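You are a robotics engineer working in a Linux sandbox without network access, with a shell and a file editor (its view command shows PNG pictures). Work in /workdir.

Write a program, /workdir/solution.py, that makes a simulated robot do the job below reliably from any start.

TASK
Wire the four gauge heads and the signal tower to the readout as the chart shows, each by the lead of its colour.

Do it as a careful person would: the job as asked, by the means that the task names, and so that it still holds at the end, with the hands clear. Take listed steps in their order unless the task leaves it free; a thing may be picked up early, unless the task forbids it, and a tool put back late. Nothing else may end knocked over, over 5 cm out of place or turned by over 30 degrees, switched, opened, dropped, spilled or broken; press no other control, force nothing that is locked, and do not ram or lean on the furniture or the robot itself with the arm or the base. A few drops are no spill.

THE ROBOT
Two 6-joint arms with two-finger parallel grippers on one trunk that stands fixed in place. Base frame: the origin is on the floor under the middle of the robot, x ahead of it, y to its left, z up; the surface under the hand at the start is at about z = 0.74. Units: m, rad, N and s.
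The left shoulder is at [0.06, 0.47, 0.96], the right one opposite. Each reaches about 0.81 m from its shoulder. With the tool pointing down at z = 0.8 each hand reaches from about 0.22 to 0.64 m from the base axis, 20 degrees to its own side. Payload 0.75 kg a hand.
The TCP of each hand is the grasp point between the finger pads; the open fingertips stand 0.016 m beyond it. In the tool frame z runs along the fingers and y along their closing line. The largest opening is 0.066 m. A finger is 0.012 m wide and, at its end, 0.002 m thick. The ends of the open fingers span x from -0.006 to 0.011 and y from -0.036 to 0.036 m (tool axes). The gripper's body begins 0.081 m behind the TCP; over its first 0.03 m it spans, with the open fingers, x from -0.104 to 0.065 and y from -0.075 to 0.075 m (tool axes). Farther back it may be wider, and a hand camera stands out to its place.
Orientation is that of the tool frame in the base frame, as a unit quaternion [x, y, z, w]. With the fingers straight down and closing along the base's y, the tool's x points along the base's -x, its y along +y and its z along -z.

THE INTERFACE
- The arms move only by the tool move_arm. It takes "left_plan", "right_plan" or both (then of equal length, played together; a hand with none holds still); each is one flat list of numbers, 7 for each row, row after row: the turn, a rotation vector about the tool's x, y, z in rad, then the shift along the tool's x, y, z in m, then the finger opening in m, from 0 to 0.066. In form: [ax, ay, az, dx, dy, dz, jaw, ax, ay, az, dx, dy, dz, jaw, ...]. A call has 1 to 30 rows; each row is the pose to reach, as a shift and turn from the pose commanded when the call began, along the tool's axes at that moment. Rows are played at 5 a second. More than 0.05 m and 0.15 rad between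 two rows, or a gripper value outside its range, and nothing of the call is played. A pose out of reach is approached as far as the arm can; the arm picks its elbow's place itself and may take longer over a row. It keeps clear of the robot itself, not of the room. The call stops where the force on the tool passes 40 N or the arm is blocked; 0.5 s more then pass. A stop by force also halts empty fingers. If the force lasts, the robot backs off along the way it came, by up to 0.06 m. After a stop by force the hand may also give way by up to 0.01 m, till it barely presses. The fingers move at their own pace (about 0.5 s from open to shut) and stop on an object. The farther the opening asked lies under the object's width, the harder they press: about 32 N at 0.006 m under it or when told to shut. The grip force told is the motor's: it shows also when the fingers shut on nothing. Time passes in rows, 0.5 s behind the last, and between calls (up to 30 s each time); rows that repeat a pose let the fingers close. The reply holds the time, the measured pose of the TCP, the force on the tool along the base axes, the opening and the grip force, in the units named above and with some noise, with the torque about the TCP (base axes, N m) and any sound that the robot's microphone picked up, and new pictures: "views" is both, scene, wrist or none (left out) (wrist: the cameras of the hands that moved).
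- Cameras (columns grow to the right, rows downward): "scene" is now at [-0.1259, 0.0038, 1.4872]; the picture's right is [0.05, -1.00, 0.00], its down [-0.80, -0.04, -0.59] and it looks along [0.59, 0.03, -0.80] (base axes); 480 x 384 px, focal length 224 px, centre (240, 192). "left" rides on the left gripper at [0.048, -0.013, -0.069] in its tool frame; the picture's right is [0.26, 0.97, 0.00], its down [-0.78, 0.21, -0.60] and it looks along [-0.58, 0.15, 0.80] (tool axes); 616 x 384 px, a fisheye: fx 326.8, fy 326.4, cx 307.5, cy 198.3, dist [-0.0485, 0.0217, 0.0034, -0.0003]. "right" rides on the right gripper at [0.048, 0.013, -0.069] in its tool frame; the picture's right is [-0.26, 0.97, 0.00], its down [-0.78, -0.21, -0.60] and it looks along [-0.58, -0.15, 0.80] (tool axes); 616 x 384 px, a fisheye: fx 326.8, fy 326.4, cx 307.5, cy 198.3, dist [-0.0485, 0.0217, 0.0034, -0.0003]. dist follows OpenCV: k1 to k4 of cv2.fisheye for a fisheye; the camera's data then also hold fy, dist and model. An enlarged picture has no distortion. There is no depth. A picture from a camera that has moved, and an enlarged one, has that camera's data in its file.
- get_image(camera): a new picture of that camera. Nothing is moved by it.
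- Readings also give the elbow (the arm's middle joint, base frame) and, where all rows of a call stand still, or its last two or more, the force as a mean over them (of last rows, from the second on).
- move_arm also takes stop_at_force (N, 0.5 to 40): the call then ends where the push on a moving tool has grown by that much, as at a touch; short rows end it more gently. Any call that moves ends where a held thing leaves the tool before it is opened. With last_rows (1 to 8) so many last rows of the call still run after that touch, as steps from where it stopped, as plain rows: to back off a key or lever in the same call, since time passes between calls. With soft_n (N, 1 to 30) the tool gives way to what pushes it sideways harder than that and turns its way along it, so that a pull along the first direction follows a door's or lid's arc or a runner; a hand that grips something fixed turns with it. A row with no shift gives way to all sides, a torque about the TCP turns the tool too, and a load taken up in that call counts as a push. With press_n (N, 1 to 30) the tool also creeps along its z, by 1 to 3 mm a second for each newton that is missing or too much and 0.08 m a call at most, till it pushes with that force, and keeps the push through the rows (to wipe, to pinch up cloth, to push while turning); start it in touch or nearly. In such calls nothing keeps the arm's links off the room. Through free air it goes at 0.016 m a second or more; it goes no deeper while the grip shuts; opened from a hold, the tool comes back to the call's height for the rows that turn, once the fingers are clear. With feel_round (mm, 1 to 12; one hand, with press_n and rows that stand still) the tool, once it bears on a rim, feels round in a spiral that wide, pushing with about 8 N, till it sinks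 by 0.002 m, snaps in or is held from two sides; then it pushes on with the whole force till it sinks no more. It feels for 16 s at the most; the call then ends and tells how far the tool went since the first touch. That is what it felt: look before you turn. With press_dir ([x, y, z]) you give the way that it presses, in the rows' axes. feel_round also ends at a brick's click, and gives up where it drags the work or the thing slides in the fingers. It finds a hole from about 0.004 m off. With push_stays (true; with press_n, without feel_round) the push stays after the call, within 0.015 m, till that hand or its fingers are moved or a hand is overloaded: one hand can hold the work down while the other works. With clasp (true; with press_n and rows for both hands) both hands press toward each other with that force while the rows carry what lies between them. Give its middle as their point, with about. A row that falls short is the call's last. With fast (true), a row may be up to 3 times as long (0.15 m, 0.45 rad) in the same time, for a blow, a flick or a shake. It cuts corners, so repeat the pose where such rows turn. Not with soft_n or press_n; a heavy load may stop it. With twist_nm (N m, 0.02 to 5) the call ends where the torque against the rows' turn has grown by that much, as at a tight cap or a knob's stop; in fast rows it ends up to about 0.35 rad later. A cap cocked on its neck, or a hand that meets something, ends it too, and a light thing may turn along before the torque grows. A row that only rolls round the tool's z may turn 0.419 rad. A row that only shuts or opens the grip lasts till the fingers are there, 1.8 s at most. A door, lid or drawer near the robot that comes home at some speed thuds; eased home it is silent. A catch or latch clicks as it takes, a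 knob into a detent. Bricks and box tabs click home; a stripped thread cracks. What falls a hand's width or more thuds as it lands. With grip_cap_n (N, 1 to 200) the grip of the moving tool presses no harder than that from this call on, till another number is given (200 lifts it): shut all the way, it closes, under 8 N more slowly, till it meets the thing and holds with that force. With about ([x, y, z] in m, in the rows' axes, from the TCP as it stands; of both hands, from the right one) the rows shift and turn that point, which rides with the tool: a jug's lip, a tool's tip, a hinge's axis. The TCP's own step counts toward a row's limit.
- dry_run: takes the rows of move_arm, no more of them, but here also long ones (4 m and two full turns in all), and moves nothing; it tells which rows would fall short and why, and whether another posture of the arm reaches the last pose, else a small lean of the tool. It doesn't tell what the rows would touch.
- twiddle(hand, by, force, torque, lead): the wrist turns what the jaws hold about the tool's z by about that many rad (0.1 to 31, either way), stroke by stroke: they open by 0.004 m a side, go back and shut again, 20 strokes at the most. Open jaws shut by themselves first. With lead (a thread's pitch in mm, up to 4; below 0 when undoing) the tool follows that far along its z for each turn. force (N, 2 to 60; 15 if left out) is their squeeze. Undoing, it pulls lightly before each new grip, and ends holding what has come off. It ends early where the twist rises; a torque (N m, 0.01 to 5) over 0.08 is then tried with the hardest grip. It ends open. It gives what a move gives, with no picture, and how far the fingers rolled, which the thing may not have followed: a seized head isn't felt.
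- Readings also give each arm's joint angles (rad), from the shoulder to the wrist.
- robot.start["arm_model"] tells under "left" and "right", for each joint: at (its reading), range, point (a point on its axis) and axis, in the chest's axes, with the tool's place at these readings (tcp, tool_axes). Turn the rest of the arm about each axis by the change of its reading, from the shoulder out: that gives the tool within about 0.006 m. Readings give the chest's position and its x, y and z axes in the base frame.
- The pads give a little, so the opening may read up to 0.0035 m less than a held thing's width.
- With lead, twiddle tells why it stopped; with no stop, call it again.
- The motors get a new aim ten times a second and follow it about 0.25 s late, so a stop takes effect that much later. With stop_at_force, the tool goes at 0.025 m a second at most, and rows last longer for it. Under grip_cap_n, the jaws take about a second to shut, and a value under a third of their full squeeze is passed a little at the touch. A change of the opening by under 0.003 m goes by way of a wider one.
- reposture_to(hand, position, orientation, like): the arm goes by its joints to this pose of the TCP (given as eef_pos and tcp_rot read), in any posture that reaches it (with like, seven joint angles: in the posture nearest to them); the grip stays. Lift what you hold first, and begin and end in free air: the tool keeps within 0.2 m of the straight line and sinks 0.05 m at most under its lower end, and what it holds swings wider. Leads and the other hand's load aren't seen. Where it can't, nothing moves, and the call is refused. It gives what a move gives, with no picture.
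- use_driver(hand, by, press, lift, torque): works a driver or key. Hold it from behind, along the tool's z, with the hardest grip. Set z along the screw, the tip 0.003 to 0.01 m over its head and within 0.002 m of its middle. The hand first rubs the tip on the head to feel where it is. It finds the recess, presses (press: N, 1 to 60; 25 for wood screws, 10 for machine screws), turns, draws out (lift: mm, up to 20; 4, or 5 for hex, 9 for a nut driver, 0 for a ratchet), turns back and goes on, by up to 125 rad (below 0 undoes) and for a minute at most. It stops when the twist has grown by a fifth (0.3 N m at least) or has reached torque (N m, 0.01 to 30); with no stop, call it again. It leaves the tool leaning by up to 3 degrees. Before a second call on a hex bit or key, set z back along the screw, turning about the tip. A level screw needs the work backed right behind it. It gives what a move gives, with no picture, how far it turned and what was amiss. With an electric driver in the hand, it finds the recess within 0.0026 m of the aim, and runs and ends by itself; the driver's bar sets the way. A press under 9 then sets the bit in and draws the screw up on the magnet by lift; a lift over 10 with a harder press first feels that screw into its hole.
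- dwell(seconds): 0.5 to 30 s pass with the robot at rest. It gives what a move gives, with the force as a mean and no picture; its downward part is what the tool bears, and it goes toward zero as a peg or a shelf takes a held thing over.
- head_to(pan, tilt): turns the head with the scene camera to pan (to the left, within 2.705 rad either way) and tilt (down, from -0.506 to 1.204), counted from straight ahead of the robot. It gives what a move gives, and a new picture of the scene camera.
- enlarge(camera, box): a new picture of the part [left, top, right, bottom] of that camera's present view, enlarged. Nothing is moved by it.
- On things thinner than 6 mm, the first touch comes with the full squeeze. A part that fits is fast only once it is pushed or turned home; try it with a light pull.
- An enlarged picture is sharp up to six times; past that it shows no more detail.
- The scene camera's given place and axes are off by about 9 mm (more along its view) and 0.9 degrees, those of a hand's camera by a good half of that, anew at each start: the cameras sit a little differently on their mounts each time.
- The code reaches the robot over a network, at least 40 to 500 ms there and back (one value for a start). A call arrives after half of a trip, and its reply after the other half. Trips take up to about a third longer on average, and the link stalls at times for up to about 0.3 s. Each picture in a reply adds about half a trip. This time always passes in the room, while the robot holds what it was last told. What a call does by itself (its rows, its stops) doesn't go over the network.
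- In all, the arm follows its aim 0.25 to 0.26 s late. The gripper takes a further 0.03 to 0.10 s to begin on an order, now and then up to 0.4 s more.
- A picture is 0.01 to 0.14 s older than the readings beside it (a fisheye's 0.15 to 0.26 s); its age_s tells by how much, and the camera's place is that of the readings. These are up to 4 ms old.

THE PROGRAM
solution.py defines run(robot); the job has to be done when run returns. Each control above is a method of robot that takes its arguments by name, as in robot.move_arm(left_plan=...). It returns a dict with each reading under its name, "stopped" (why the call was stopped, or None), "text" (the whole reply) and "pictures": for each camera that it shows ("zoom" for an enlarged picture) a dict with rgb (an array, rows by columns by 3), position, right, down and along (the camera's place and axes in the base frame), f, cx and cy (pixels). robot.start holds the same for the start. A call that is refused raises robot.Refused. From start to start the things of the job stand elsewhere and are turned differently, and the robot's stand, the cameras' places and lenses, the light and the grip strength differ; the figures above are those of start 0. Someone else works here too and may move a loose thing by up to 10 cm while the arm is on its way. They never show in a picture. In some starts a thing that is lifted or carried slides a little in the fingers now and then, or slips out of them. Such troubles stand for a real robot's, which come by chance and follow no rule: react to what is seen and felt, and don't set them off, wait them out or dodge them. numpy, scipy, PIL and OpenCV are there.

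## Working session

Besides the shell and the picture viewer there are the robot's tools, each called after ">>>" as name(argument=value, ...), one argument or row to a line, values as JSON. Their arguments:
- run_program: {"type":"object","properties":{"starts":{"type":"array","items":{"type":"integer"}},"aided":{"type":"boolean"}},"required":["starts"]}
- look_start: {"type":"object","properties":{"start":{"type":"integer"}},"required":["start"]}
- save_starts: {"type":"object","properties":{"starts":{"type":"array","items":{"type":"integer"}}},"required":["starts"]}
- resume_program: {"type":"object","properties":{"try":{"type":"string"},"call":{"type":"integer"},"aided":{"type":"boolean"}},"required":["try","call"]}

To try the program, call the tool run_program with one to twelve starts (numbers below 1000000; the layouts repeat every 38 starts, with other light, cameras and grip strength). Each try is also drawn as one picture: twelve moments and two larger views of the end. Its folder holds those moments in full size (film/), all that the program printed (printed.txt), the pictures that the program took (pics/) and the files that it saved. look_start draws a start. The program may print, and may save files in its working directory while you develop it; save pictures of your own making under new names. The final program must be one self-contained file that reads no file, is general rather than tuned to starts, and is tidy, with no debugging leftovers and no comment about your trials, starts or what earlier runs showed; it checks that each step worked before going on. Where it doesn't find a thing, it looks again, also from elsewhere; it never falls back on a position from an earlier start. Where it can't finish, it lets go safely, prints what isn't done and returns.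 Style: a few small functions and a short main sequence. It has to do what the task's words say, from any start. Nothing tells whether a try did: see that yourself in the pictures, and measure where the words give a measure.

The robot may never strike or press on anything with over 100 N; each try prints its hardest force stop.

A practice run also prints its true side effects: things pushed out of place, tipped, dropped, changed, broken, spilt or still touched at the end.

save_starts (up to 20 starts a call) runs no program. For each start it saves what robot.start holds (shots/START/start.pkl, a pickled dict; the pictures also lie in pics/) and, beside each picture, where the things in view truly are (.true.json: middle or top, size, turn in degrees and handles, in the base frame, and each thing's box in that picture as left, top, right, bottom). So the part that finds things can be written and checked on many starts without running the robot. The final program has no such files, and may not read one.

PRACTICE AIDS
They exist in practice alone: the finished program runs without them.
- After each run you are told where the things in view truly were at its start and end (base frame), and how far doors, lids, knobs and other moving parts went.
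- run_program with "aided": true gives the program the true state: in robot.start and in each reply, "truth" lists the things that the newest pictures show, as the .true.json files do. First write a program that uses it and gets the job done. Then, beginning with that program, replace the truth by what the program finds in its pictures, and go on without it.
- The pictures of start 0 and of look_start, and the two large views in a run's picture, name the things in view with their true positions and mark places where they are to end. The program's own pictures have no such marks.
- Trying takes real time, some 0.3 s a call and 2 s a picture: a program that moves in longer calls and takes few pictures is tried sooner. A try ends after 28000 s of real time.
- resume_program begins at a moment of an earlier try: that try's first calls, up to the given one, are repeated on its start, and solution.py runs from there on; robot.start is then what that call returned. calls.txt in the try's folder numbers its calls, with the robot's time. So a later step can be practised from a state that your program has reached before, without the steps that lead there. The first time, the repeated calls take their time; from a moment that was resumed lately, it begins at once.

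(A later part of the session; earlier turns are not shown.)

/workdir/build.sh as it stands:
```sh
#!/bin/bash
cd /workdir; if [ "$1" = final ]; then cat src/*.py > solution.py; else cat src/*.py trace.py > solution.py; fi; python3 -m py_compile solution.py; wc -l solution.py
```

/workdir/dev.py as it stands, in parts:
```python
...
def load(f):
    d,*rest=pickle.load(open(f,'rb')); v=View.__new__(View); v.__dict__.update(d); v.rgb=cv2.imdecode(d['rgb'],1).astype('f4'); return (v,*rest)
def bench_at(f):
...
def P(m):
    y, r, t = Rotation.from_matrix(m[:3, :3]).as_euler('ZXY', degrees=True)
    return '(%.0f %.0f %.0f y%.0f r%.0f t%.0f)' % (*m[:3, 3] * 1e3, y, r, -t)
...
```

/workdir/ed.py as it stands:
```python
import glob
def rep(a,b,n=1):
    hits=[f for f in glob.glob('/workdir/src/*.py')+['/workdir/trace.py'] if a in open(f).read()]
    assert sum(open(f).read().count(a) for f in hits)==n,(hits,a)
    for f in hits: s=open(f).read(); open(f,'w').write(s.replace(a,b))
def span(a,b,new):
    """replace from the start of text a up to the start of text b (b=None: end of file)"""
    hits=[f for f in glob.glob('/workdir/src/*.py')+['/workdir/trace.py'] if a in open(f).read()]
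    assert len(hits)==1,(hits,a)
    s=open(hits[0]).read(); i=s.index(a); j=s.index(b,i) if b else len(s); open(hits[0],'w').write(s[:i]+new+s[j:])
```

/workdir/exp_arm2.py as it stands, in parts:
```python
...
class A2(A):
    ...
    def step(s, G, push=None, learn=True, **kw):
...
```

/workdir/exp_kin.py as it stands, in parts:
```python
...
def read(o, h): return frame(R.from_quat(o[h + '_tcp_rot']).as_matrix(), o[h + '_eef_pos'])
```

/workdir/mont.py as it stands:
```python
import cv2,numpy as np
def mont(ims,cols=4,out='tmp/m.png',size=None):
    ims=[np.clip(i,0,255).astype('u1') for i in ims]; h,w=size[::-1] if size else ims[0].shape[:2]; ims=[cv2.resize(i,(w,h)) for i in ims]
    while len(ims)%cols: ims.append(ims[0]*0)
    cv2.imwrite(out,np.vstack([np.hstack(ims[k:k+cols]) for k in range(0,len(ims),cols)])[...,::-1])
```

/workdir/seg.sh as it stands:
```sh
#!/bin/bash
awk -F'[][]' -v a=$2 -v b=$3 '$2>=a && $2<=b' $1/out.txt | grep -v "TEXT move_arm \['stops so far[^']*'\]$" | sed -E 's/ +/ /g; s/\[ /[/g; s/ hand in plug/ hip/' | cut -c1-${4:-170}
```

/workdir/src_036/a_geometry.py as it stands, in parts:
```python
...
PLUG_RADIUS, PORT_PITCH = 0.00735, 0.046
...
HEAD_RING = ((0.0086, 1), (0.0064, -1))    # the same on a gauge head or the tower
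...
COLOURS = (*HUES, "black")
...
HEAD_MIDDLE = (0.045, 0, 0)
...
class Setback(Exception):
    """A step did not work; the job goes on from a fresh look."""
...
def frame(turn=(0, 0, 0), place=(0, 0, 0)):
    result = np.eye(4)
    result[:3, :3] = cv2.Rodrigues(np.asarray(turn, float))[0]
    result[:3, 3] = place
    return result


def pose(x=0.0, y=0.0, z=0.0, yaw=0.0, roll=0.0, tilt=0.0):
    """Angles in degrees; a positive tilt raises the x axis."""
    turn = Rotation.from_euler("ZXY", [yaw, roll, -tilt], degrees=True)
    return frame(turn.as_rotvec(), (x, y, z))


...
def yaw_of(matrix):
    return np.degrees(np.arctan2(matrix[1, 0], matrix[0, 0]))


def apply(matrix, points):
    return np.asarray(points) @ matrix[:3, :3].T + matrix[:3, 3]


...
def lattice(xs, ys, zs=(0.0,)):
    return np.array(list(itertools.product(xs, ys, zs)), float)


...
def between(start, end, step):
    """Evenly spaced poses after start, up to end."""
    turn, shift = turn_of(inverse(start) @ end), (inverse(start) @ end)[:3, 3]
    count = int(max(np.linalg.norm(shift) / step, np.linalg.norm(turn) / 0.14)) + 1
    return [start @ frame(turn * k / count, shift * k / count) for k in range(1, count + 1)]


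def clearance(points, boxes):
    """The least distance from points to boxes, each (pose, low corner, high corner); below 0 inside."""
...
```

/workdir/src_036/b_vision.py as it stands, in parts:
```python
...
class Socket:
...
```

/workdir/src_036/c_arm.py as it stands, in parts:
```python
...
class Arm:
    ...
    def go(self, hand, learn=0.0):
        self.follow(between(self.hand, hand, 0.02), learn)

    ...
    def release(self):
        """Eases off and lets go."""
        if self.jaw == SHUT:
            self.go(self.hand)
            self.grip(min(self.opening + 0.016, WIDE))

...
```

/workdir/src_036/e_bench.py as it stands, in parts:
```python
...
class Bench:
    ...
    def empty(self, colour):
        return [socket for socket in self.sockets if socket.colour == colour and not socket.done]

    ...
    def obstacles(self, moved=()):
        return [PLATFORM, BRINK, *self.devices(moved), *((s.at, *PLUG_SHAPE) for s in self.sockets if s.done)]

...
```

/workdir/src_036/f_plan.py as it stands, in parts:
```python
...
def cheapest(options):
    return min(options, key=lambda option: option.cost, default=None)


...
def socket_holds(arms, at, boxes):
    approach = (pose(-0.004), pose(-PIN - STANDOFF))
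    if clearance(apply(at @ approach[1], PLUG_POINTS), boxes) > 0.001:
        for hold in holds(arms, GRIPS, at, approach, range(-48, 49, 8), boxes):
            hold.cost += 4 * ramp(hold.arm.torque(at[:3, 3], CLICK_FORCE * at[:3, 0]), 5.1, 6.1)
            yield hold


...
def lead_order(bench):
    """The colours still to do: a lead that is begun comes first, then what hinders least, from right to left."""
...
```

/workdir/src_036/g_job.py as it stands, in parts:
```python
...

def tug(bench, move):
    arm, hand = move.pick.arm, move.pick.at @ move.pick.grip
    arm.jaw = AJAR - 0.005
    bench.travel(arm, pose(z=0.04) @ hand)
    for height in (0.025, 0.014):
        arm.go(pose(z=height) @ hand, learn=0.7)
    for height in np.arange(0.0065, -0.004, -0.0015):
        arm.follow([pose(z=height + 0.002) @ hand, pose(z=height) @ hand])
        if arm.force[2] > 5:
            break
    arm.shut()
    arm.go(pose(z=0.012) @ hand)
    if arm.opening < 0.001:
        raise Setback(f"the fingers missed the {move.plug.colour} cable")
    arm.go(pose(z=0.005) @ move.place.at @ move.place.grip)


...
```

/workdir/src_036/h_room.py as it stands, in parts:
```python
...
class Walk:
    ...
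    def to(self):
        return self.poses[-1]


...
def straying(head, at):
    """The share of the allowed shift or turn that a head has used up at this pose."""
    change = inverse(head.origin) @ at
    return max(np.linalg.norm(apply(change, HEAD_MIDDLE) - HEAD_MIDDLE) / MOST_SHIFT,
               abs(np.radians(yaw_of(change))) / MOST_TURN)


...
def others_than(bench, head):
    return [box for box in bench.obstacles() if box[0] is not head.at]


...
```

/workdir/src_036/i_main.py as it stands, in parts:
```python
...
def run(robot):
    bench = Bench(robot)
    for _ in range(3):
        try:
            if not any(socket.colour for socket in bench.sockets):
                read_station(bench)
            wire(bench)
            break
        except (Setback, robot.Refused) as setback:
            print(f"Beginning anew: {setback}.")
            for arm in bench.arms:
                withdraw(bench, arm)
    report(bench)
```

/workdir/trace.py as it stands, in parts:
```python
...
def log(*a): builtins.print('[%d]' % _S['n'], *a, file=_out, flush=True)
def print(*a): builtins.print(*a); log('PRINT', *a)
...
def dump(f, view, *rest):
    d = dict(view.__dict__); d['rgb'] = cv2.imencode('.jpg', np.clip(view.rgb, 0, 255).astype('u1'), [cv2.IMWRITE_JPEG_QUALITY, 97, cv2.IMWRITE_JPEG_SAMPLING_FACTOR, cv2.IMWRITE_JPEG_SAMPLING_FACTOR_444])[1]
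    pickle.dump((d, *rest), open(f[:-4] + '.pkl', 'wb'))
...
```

View /workdir/tmp/m.png

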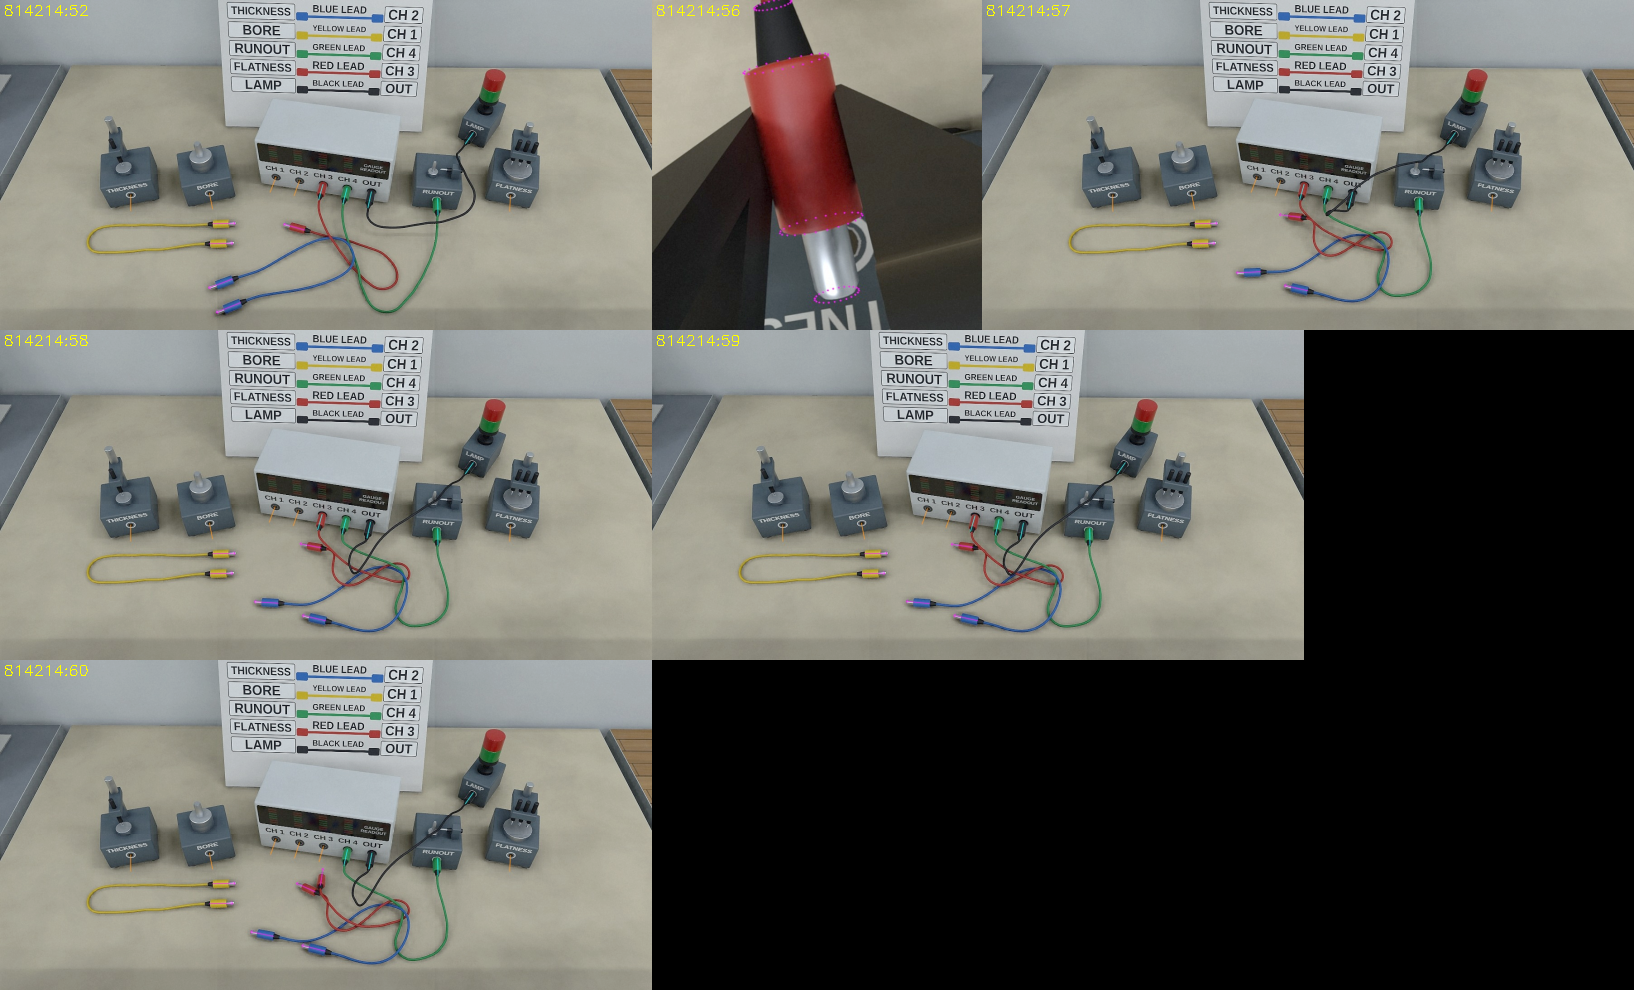

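```bash
cd /workdir && cat whole.py; echo ------; cat dev.py | head -70; echo -----; ls shots | wc -l; nproc; free -g | head -2
```

```text
import cv2,numpy as np,sys,glob
ims=[]
for a in sys.argv[1:]:
    d,n=a.split(':'); fs=sorted(glob.glob('runs/%s/v*_survey.jpg'%d.replace('_','_start'))); i=cv2.imread(fs[int(n)])
    i=i[-520:-20].copy(); i=cv2.resize(i,(1440,int(500*1440/i.shape[1]))); cv2.putText(i,a,(5,i.shape[0]-10),0,0.7,(255,255,255),2); ims.append(i)
cv2.imwrite('tmp/m.png',np.vstack(ims))
------
import glob, pickle, time, sys
exec(''.join(open(f).read() for f in sorted(glob.glob('/workdir/src/*.py'))))
from mont import mont
np.set_printoptions(precision=3,suppress=True,linewidth=170)
def u8(a): return np.clip(a,0,255).astype('u1')
def g3(a): return np.dstack([u8(a*255)]*3)
def load(f):
    d,*rest=pickle.load(open(f,'rb')); v=View.__new__(View); v.__dict__.update(d); v.rgb=cv2.imdecode(d['rgb'],1).astype('f4'); return (v,*rest)
def bench_at(f):
    import os
    v,st=load(f)
    class R:
        start=pickle.load(open(os.path.dirname(f)+'/start.pkl','rb'))
        def head_to(s,**k): return s.start
    b=Bench(R()); b.photograph=lambda *a: v
    S=sorted([Socket(x[0],(PORT_RING,HEAD_RING)[x[1]-1],x[2],x[3] if isinstance(x[3],list) else TOWER if x[-2]=='black' else shape_behind(v,x[0]),*x[-2:]) for x in st['sockets']],key=lambda s:-s.at[1,3])
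    for s in S: s.label,s.word=s.label if isinstance(s.label,tuple) else (None,s.label)
    b.ports=[s for s in S if s.ring is PORT_RING]; b.heads=[s for s in S if s.ring is HEAD_RING]; b.align_ports(b.ports)
    for h in b.heads: h.origin=h.at.copy()
    for a,e,m in zip(b.arms,st['errors'],st['mounts']): a.errors,a.mount=e,m
    return b,v
def P(m):
    y, r, t = Rotation.from_matrix(m[:3, :3]).as_euler('ZXY', degrees=True)
    return '(%.0f %.0f %.0f y%.0f r%.0f t%.0f)' % (*m[:3, 3] * 1e3, y, r, -t)
def M(m): return m and ' '.join([m.pick.arm.side,m.plug.colour,P(m.pick.at),P(m.pick.grip),m.action.__name__,'%.1f'%m.cost,P(m.place.at)])
def station(s,kind='station'):
    fs=sorted(glob.glob('/workdir/runs/*_start%d/v*_%s.pkl'%(s,kind)),key=lambda f:(f.split('/')[-2],-int(f.split('/')[-1][1:4])))
    fs=[f for f in fs if f.split('/')[-2][:3]>='015']
    return bench_at(fs[-1])
def SH(s): return 'tower' if s.shape == TOWER else 'low' if s.shape == LOW_HEAD else 'tall'
-----
28
2
               total        used        free      shared  buff/cache   available
Mem:               3           0           2           0           1           3
```

```bash
cd /workdir && cat > t60.py <<'E'
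from dev import *
import re
L={}
for d in sorted(glob.glob('/workdir/runs/0[2-3]*_start*')):
    s=int(d.split('start')[1]); fs=sorted(glob.glob(d+'/v*_station.pkl')) or sorted(glob.glob(d+'/v*_survey.pkl'))
    if fs: L[s%38]=fs[0]
out={}
for l in sorted(L):
    try: b,v=bench_at(L[l])
    except Exception as e: print(l,'ERR',e); continue
    H={h.colour:h for h in b.heads}
    q=lambda m:'%4.0f %4.0f %3.0f'%(*m[:2,3]*1e3,yaw_of(m))
    print('%2d R %s |'%(l,q(b.readout)),' | '.join(q(frame(place=-b.readout[:3,3])@H[c].at@pose(0.045)) if c in H else '--' for c in ('blue','yellow','green','red','black')))
    out[l]=(L[l],b.readout,{c:(h.at,h.shape) for c,h in H.items()})
pickle.dump(out,open('tmp/layouts.pkl','wb'))
E
python3 t60.py
```

```text
 0 R  512   17   4 |  147  368  35 |   75  218  16 |   54 -193  -6 |   56 -312  -1 |   43 -405  -6
 1 R  551   63   4 |   90  361  28 |   44  212   6 |    5 -191   0 |    5 -311   3 |   37 -426 -14
 2 R  472  107  10 |   -7  379  18 |   75  222  23 |    1 -200  -3 |  162 -291  10 |  120 -409  -6
 3 R  546   66  -6 |   51  373  13 |   -1  204  -2 |  -18 -204  -5 |   14 -320  -1 |  142 -290  35
 4 R  484   62   4 |   72  365   8 |  112  217  22 |   60 -198 -13 |  200 -275   6 |  102 -425 -17
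 5 R  479   15   4 |   29  340  14 |   52  206 -11 |   94 -194   8 |   67 -312   5 |   74 -405   1
 6 R  467    5  -4 |  114  364   9 |   65  222   7 |   92 -196  -3 |   77 -311  -6 |   76 -425 -17
 7 R  480    0  -6 |  136  359  19 |   77  217  -9 |   80 -200  -1 |   92 -306  -5 |   94 -418 -36
 8 R  541  -80  -0 |  146  306  27 |    5  216  26 |   -2 -198   0 |  -32 -312   2 |   92 -319 -11
 9 R  542  108  -4 |   32  363  25 |   19  226   2 |   34 -202 -11 |   71 -311  -0 |   81 -423 -20
10 R  536   14  11 |  -18  358  15 |   31  219 -13 |   57 -194  -3 |   -1 -312  -7 |  142 -355 -13
11 R  566  115  -5 |   85  340 -18 |   95  190   5 |   54 -201 -13 |   55 -317  -3 |  168 -361   2
12 R  518   16  -0 |  160  326 -19 |   12  194  -3 |   60 -200 -20 |   76 -320  -7 |   39 -416  -1
13 R  552  -94  -5 |   96  351   8 |   27  214 -19 |   26 -195   4 |   23 -310  -7 |   28 -412 -13
14 R  548  -91  -0 |   -1  347  10 |  -31  206  16 |   13 -200  -7 |  -43 -311  -3 |  120 -360  15
15 R  535   17  -6 |   61  348 -18 |  -25  215   7 |   39 -209   7 |   19 -318   1 |  150 -360  34
16 R  468   -4   2 |  179  347  23 |   72  222  -0 |   73 -200   5 |   -5 -308   6 |  105 -379  -5
17 R  522    3  -6 |   56  356   0 |   29  229   3 |   64 -200  -6 |   31 -311  -6 |   58 -423 -23
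18 R  519   21  -0 |  139  327   2 |  102  197   7 |   49 -202  -2 |   65 -320  -2 |  179 -354  -4
19 R  496    6  -1 |   32  345  17 |   29  206  -9 |   82 -205  -1 |   49 -317   2 |  172 -321 -17
20 R  527  -81  -0 |   35  343  19 |   49  216  11 |   36 -213  -8 |   37 -323  -1 |  146 -337   1
21 R  522  -46  -0 |  -21  342  -8 |    9  217 -15 |   71 -193  -4 |    3 -305  -3 |  123 -296  -8
22 R  470  -29   8 |  -10  380  39 |   54  223  -6 |   20 -208  -6 |   43 -321   0 |  158 -326   6
23 R  482  114   0 |   60  330  -3 |   87  208  -9 |   -3 -193   8 |   97 -319  -8 |   62 -420  -4
24 R  548   23  -8 |    9  355  11 |    3  194 -10 |   22 -209   2 |   13 -321   0 |   -6 -423 -18
25 R  489   15  -4 |  101  342 -16 |  107  204   8 |   76 -207   3 |   58 -315   7 |   72 -417  -2
26 R  516   19 -11 |   15  366  15 |   20  223  17 |    8 -214  -6 |   28 -321  -2 |  151 -327 -32
27 R  497  -43  -6 |   20  344 -12 |   43  215 -23 |    9 -201  -9 |   45 -317   1 |  -10 -412   5
28 R  501   17  -6 |  181  337   2 |   27  210 -27 |   34 -200   7 |   85 -321   1 |   26 -415   4
29 R  523  -86 -10 |   23  374   8 |   42  210   3 |   15 -209 -10 |   48 -322  -8 |   34 -415  -0
30 R  535  -97   4 |   41  375  20 |   63  206  16 |   45 -192   8 |   35 -310   2 |  146 -347  -5
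31 R  520   58  -7 |   25  345  15 |   29  218  -6 |   10 -203  -5 |   42 -314 -10 |   44 -414   4
32 R  542   60   1 |  125  364  27 |   24  201   8 |  -32 -201 -16 |   40 -319   3 |   -5 -412  -2
33 R  505   17   0 |   89  348 -14 |   38  220 -17 |   49 -202  15 |    9 -320  -5 |  168 -339 -35
34 R  540   66  10 |  137  295 -37 |   11  234   4 |   25 -198   6 |   34 -314   8 |   38 -411   3
35 R  522   17   1 |  -26  353   2 |   25  210   3 |   10 -209  -7 |   32 -319  -1 |    9 -416  -5
36 R  484  -42  18 |   82  351   1 |   25  226   8 |   79 -197 -17 |   46 -317  -2 |   54 -410  -8
37 R  508   54   1 |  -13  374  29 |    9  237  22 |   35 -194   4 |  -14 -317  -3 |  104 -376  -4
```

```bash
cd /workdir && cat > t61.py <<'E'
import dev
from dev import *
out=pickle.load(open('tmp/layouts.pkl','rb'))
b,v=bench_at(out[0][0])
def make(seed):
    rng=np.random.default_rng(seed)
    while True:
        i,j,k,m=rng.integers(38,size=4)
        R=out[i][1]; heads=[]
        for c,src in (('blue',j),('yellow',m),('green',m),('red',k),('black',k)):
            at,shape=out[src][2][c]
            mid=frame(place=R[:3,3]-out[src][1][:3,3])@at@pose(0.045)
            s=2 if c in('blue','black') else 1
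            mid=frame(place=(rng.normal(0,0.012*s),rng.normal(0,0.006*s),0))@mid@pose(yaw=rng.normal(0,5*s))
            heads.append(Socket(mid@pose(-0.045),HEAD_RING,None,shape,c))
        b.heads=heads; b.readout=R
        ok=all(apply(h.at,HEAD_MIDDLE)[0]<0.735 and abs(yaw_of(h.at))<42 for h in heads)
        for p,c,y in zip(b.ports,('yellow','blue','red','green','black'),(2,1,0,-1,-2)): p.at=R@pose(y=y*PORT_PITCH); p.colour=c; p.done=False
        for h in heads:
            d,hf,t=h.shape[0][1]; h.origin=h.at.copy()
            ok=ok and clearance(apply(h.at,lattice(np.linspace(0,d,7),np.linspace(-hf,hf,7))),others_than(b,h))>0.012
        if ok: return
def fake_walk(bench,walk,hold):
    walk.head.at=walk.to@pose(*np.random.normal(0,0.002,2),0,np.random.normal(0,1)); log.append(walk.head.colour[:3].upper())
dev.walk_head=fake_walk; dev.withdraw=lambda *a:None
def fake_plug(bench):
    for c in lead_order(bench):
        for s in bench.empty(c):
            h=cheapest(socket_holds(bench.arms,s.at,bench.obstacles()))
            if h:
                s.done=True
                if h.cost>2.2: log.append('%s%.1f'%(c[:3],h.cost))
                return True
    return False
def sim(seed):
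    global log
    make(seed); log=[]; b.plugs=[]; b.courses={}; t=time.time(); np.random.seed(seed)
    for _ in range(50):
        begun=any(len(b.empty(c))==1 for c in COLOURS)
        if not any(step(b) for step in ((fake_plug,make_room) if begun else (make_room,fake_plug))): break
    bad=[s.colour for s in b.sockets if not s.done]+['%s strays %.2f'%(h.colour,straying(h,h.at)) for h in b.heads if straying(h,h.at)>1.14]
    if bad or len(log)>2: print(seed,'BAD' if bad else 'ok',bad,' '.join(log),P(b.readout),[P(h.origin) for h in b.heads if bad and h.colour in (('red','black') if 'blue' not in bad else ('blue','yellow'))],'%.0fs'%(time.time()-t),flush=True)
    return not bad
if __name__=='__main__':
    S=eval(sys.argv[1]); print(sum(map(sim,S)),'of',len(S))
E
(timeout 560 python3 t61.py "range(0,150)" > tmp/s0.txt 2>&1 &) ; timeout 560 python3 t61.py "range(150,300)" > tmp/s1.txt 2>&1; sleep 5; cat tmp/s0.txt tmp/s1.txt | sed -E 's/ 770//g; s/ r-?0 t-?0//g'
```

```text
172 ok [] RED BLA bla2.3 (482 114 y0) [] 75s
```

```bash
cd /workdir && sed -i 's/if bad or len(log)>2: print/if bad or len(log)>2 or time.time()-t>20: print/' t61.py && cat > t62.py <<'E'
from t61 import *
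import t61
for s in range(6):
    t=time.time(); make(s); print(s,'make %.1f'%(time.time()-t),flush=True); t=time.time(); sim(s); print(t61.log,'%.1f'%(time.time()-t),flush=True)
E
OMP_NUM_THREADS=1 OPENBLAS_NUM_THREADS=1 timeout 100 python3 t62.py
```

```text
0 make 0.0
0 ok [] RED (512 17 770 y4 r0 t-0) [] 21s
['RED'] 21.4
1 make 0.0
1 ok [] RED BLA (505 17 770 y0 r0 t-0) [] 45s
['RED', 'BLA'] 45.1
2 make 0.0
[] 0.6
3 make 0.0
[] 0.6
4 make 0.0
['RED'] 11.7
5 make 0.0
[] 0.5
```

```bash
cd /workdir && export OMP_NUM_THREADS=1 OPENBLAS_NUM_THREADS=1; sed -i 's/ or time.time()-t>20: print/ or time.time()-t>45 or seed%10==0: print/' t61.py; (timeout 565 python3 t61.py "range(20,150)" > tmp/s0.txt 2>&1 &) ; timeout 565 python3 t61.py "range(175,300)" > tmp/s1.txt 2>&1; sleep 2; cat tmp/s0.txt tmp/s1.txt | sed -E 's/ 770//g; s/ r-?0 t-?0//g'
```

```text
20 ok []  (505 17 y0) [] 1s
29 ok [] BLA (522 17 y1) [] 47s
30 ok [] RED BLA (542 108 y-4) [] 43s
40 ok []  (467 5 y-4) [] 1s
50 ok []  (523 -86 y-10) [] 1s
51 ok [] RED BLA (501 17 y-6) [] 49s
56 ok [] RED yel2.4 (552 -94 y-5) [] 76s
60 ok []  (548 -91 y-0) [] 1s
70 ok []  (540 66 y10) [] 1s
80 ok [] BLU (540 66 y10) [] 9s
90 ok []  (566 115 y-5) [] 1s
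180 ok [] BLA (479 15 y4) [] 14s
190 ok []  (566 115 y-5) [] 1s
200 ok [] BLA (551 63 y4) [] 26s
202 ok [] BLA RED RED RED (480 0 y-6) [] 73s
210 ok []  (489 15 y-4) [] 1s
215 ok [] RED BLA (566 115 y-5) [] 105s
220 ok [] BLA (519 21 y-0) [] 29s
221 ok [] RED (566 115 y-5) [] 57s
230 ok []  (523 -86 y-10) [] 1s
```

```bash
cd /workdir && ./seg.sh runs/038_start814214 357 372 150; ./seg.sh runs/038_start814214 384 390 150; ./seg.sh runs/038_start814214 402 408 150; python3 - <<'E'
import cv2,glob,numpy as np
ims=[]
for n in (57,58,59):
    f=glob.glob(f'runs/038_start814214/v{n:03d}*.jpg')[0]
    im=cv2.imread(f)
    h,w=im.shape[:2]
    ims.append((255*(im[h-450:h-60, w//2-220:w//2+300]/255)**.7).astype('u1'))
cv2.imwrite('tmp/m.png',np.hstack(ims))
E
```

```text
[357] SURVEY v057_survey.jpg done 5 plugs 5 t 1333
[357] HEADS black (658.3 -288.0 771.5 y-33.5 r0.0 t-0.0) 0.67; red (491.0 -330.5 770.0 y-14.3 r0.0 t-0.0) 0.95;
[357] MOVE right red (430.9 -10.7 742.3 y51.1 r0.0 t-0.0) grip (-20.0 0.0 -4.4 y-0.0 r0.0 t23.0) tug (360.9 -12.0 747.3 y51.1 r0.0 t-0.0) costs 6.0 0.
[358] go r 15 (418.3 -26.3 778.0 y51.1 r0.0 t23.0) err [-3.1 -4.9 -8.6] F [1.2, -0.3, 0.3] 0.0244 
[359] go r 1 (418.3 -26.3 762.9 y51.1 r0.0 t23.0) err [-3.6 -5. -7.3] F [-3.2, -3.6, 1.4] 0.0244 
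[360] go r 1 (418.3 -26.3 752.0 y51.1 r0.0 t23.0) err [-1.9 -1.2 -1.9] F [-2.6, -3.4, 2.3] 0.0244 
[361] go r 2 (418.3 -26.3 744.4 y51.1 r0.0 t23.0) err [-1.1 -0.5 0.3] F [-4.6, -5.2, 5.9] 0.0244 
[363] go r 1 (418.3 -26.3 750.0 y51.1 r0.0 t23.0) err [-2.7 2.9 -5.3] F [1.1, 3.1, 3.6] 0.0066 
[364] go r 4 (348.3 -27.6 748.0 y51.1 r0.0 t23.0) err [39. -11.2 7.4] F [18.5, 9.4, 0.3] 0.0035 
[365] go r 1 (387.3 -38.8 755.3 y47.7 r-0.3 t25.4) err [4.1 -0.5 1.6] F [2.3, -0.2, 1.2] 0.0034 
[367] go r 2 (378.0 -49.0 787.7 y47.6 r-0.2 t25.9) err [-1.4 -0.7 -11.8] F [2.3, 3.5, -2.5] 0.0194 
[368] go r 15 (280.0 -500.0 1030.0 y0.0 r-0.0 t0.0) err [2.8 0.3 -1.9] F [0.7, -0.1, -2.2] 0.0194 
[384] go r 4 (334.6 -34.7 748.0 y46.7 r0.0 t23.0) err [48.6 -9.6 13. ] F [23.5, 13.1, -0.5] 0.0053 
[385] go r 1 (383.2 -44.3 760.9 y42.6 r0.3 t26.3) err [6.3 1.6 4.4] F [3.2, 1.4, 0.3] 0.0052 
[387] go r 2 (376.2 -52.8 796.0 y42.7 r0.5 t27.0) err [-0.5 -1.6 -10.9] F [2.4, 3.9, -1.8] 0.0212 
[388] go r 15 (280.0 -500.0 1030.0 y0.0 r-0.0 t0.0) err [1.3 0.5 -2.4] F [-0.7, 0.3, -2.9] 0.0212 
[402] go r 2 (425.6 -17.0 740.0 y44.5 r-8.0 t23.0) err [1.1 2. 3.5] F [-2.5, -3.5, 3.7] 0.0242 
[403] go r 2 (425.6 -17.0 738.5 y44.5 r-8.0 t23.0) err [1.4 2.6 4.9] F [-2.9, -3.0, 5.6] 0.0241 
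[405] go r 1 (425.6 -17.0 750.0 y44.5 r-8.0 t23.0) err [-1.5 1.4 -8.2] F [3.5, 4.7, 0.0] 0.0016 
[406] TEXT move_arm ['heard: pop']
[406] go r 4 (355.5 -9.9 748.0 y44.5 r0.0 t23.0) err [6.4 -1.3 -6.6] F [4.5, 4.1, 0.1] 0.0016 
[407] go r 1 (361.9 -11.2 741.4 y43.9 r-0.2 t22.8) err [-0.4 0.3 -0.1] F [-3.3, -5.6, 3.5] 0.0016 
```

View /workdir/tmp/m.png

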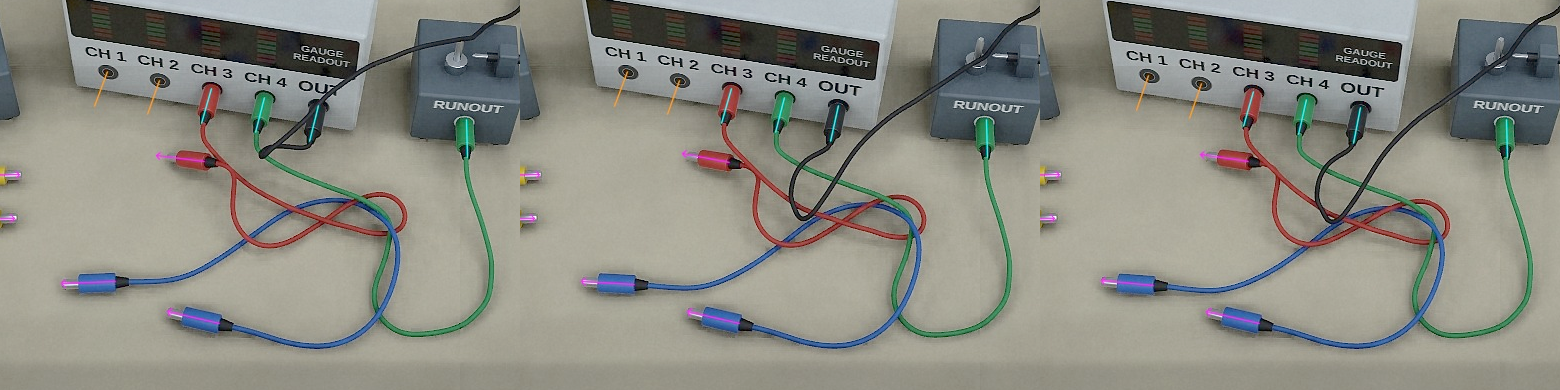

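```bash
cd /workdir && cat > an21.py <<'E'
import glob,re
import numpy as np
rows=[]
for f in sorted(glob.glob('runs/03[1-8]_*/out.txt')):
    L=open(f).read().split('\n')
    for i,l in enumerate(L):
        if 'MOVE' in l and ' tug ' in l:
            seg=[]
            for m in L[i+1:]:
                if 'SURVEY' in m: break
                seg.append(m)
            gos=[(re.search(r'err \[([^]]*)\] F \[([^]]*)\] ([0-9.-]+)',m)) for m in seg if ' go ' in m]
            gos=[(np.linalg.norm([float(x) for x in g[1].split()][:2]),np.linalg.norm([float(x) for x in g[2].split(',')]),float(g[3])) for g in gos if g]
            sh=[g for g in gos if g[2]<0.015]
            miss=any('missed' in m for m in seg); pop=any('pop' in m for m in seg)
            rows.append((sh[0][2] if sh else -1,f[5:-8],l[:6],miss,pop,sh[1] if len(sh)>1 else None))
for r in sorted(rows): print('%.1f'%(r[0]*1e3),'miss' if r[3] else 'lag%.0f F%.0f'%r[5][:2] if r[5] else '', 'POP' if r[4] else '',r[1]+r[2] if r[0]>0.003 else '',end='; ')
E
python3 an21.py
```

```text
0.0 miss  ; 0.0 miss  ; 0.0 miss  ; 0.0 miss  ; 0.0 miss  ; 0.0 miss  ; 0.0 miss  ; 0.0 miss  ; 0.0 miss  ; 0.0 miss  ; 0.0 miss  ; 0.0 miss  ; 0.0 miss  ; 0.0 miss  ; 0.0 miss  ; 0.0 miss  ; 0.0 miss  ; 0.0 miss  ; 1.3 lag2 F5  ; 1.6 lag7 F6 POP ; 1.9 lag0 F5  ; 1.9 lag3 F4  ; 1.9 lag5 F5  ; 2.0 lag7 F6  ; 2.0 lag7 F4  ; 2.1 lag2 F6  ; 2.1 lag1 F5  ; 2.1 lag3 F5  ; 2.2 lag2 F4  ; 2.2 lag0 F4  ; 2.2 lag3 F3  ; 2.2 lag2 F8  ; 2.3 lag0 F3  ; 2.3 lag0 F5  ; 2.3 lag2 F4  ; 2.3 lag2 F4  ; 2.3 lag3 F6  ; 2.3 lag2 F8  ; 2.3 lag2 F1  ; 2.4 lag67 F26  ; 2.4 lag76 F26  ; 2.4 lag27 F21  ; 2.4 lag18 F20 POP ; 2.4 lag4 F3  ; 2.4 lag7 F7  ; 2.4 lag3 F5  ; 2.4 lag3 F4  ; 2.4 lag3 F5  ; 2.5 lag3 F5  ; 2.5 lag4 F3  ; 2.5 lag7 F4  ; 2.6 lag4 F4  ; 2.6 lag4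 F7  ; 2.6 lag7 F2  ; 2.6 lag0 F4  ; 2.6 lag2 F6  ; 2.6 lag11 F7  ; 2.7 lag1 F3  ; 2.7 lag2 F6  ; 2.7 lag1 F6  ; 2.7 lag15 F13  ; 2.7 lag2 F4  ; 2.7 lag8 F4  ; 2.7 lag2 F5  ; 2.8 lag2 F4  ; 2.8 lag8 F9  ; 2.8 lag3 F5  ; 2.8 lag1 F5  ; 2.8 lag2 F8  ; 2.9 lag1 F5  ; 2.9 lag3 F5  ; 2.9 lag5 F3  ; 2.9 lag3 F3  ; 2.9 lag2 F6  ; 3.0 lag1 F4  ; 3.0 lag3 F4  ; 3.1 lag4 F4  031_start60[190] ; 3.1 lag2 F4  031_start60[244] ; 3.1 lag6 F4  033_start122[267] ; 3.4 lag2 F3  035_start38000[519] ; 4.7 lag50 F27  038_start814214[375] ; 6.6 lag41 F21  038_start814214[357] ; 
```

```bash
cd /workdir && cat > tmp/e.py <<'E'
from ed import *
rep('''    if arm.opening < 0.001:
        raise Setback(f"the fingers missed the {move.plug.colour} cable")
    arm.go(pose(z=0.005) @ move.place.at @ move.place.grip)
''','''    if not 0.001 < arm.opening < 0.004:
        arm.release()
        raise Setback(f"the fingers did not get the {move.plug.colour} cable alone")
    for stage in between(pose(z=0.012) @ hand, pose(z=0.005) @ move.place.at @ move.place.grip, 0.016):
        arm.go(stage)
        if np.linalg.norm((arm.hand - stage)[:2, 3]) > 0.012:
            raise Setback(f"something holds the {move.plug.colour} cable back")
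''')
rep('''def tug(bench, move):
''','''def tug(bench, move):
    """Draws a plug by its cable to a freer place, in short stages so that a snag is soon felt."""
''')
rep('except (Setback, robot.Refused) as setback:','except (Setback, robot.Refused, ValueError, cv2.error) as setback:')
E
PYTHONPATH=. python3 tmp/e.py && ./build.sh && timeout 300 python3 mock.py runs/015_start4 30 >/dev/null 2>&1; grep -c CRASH tmp/mock/out.txt; tail -2 tmp/mock/out.txt | cut -c1-150; python3 -c "
import random
random.seed(3939)
print([l+38*random.randrange(1000,26000) for l in (19,24,32,35,0,5,14,13,26,34)])"
```

```text
1990 solution.py
0
[49] END t 29 0.0
[49] PRINT 38 202
[450661, 581044, 516224, 106435, 422902, 585585, 215018, 271333, 162248, 447484]
```

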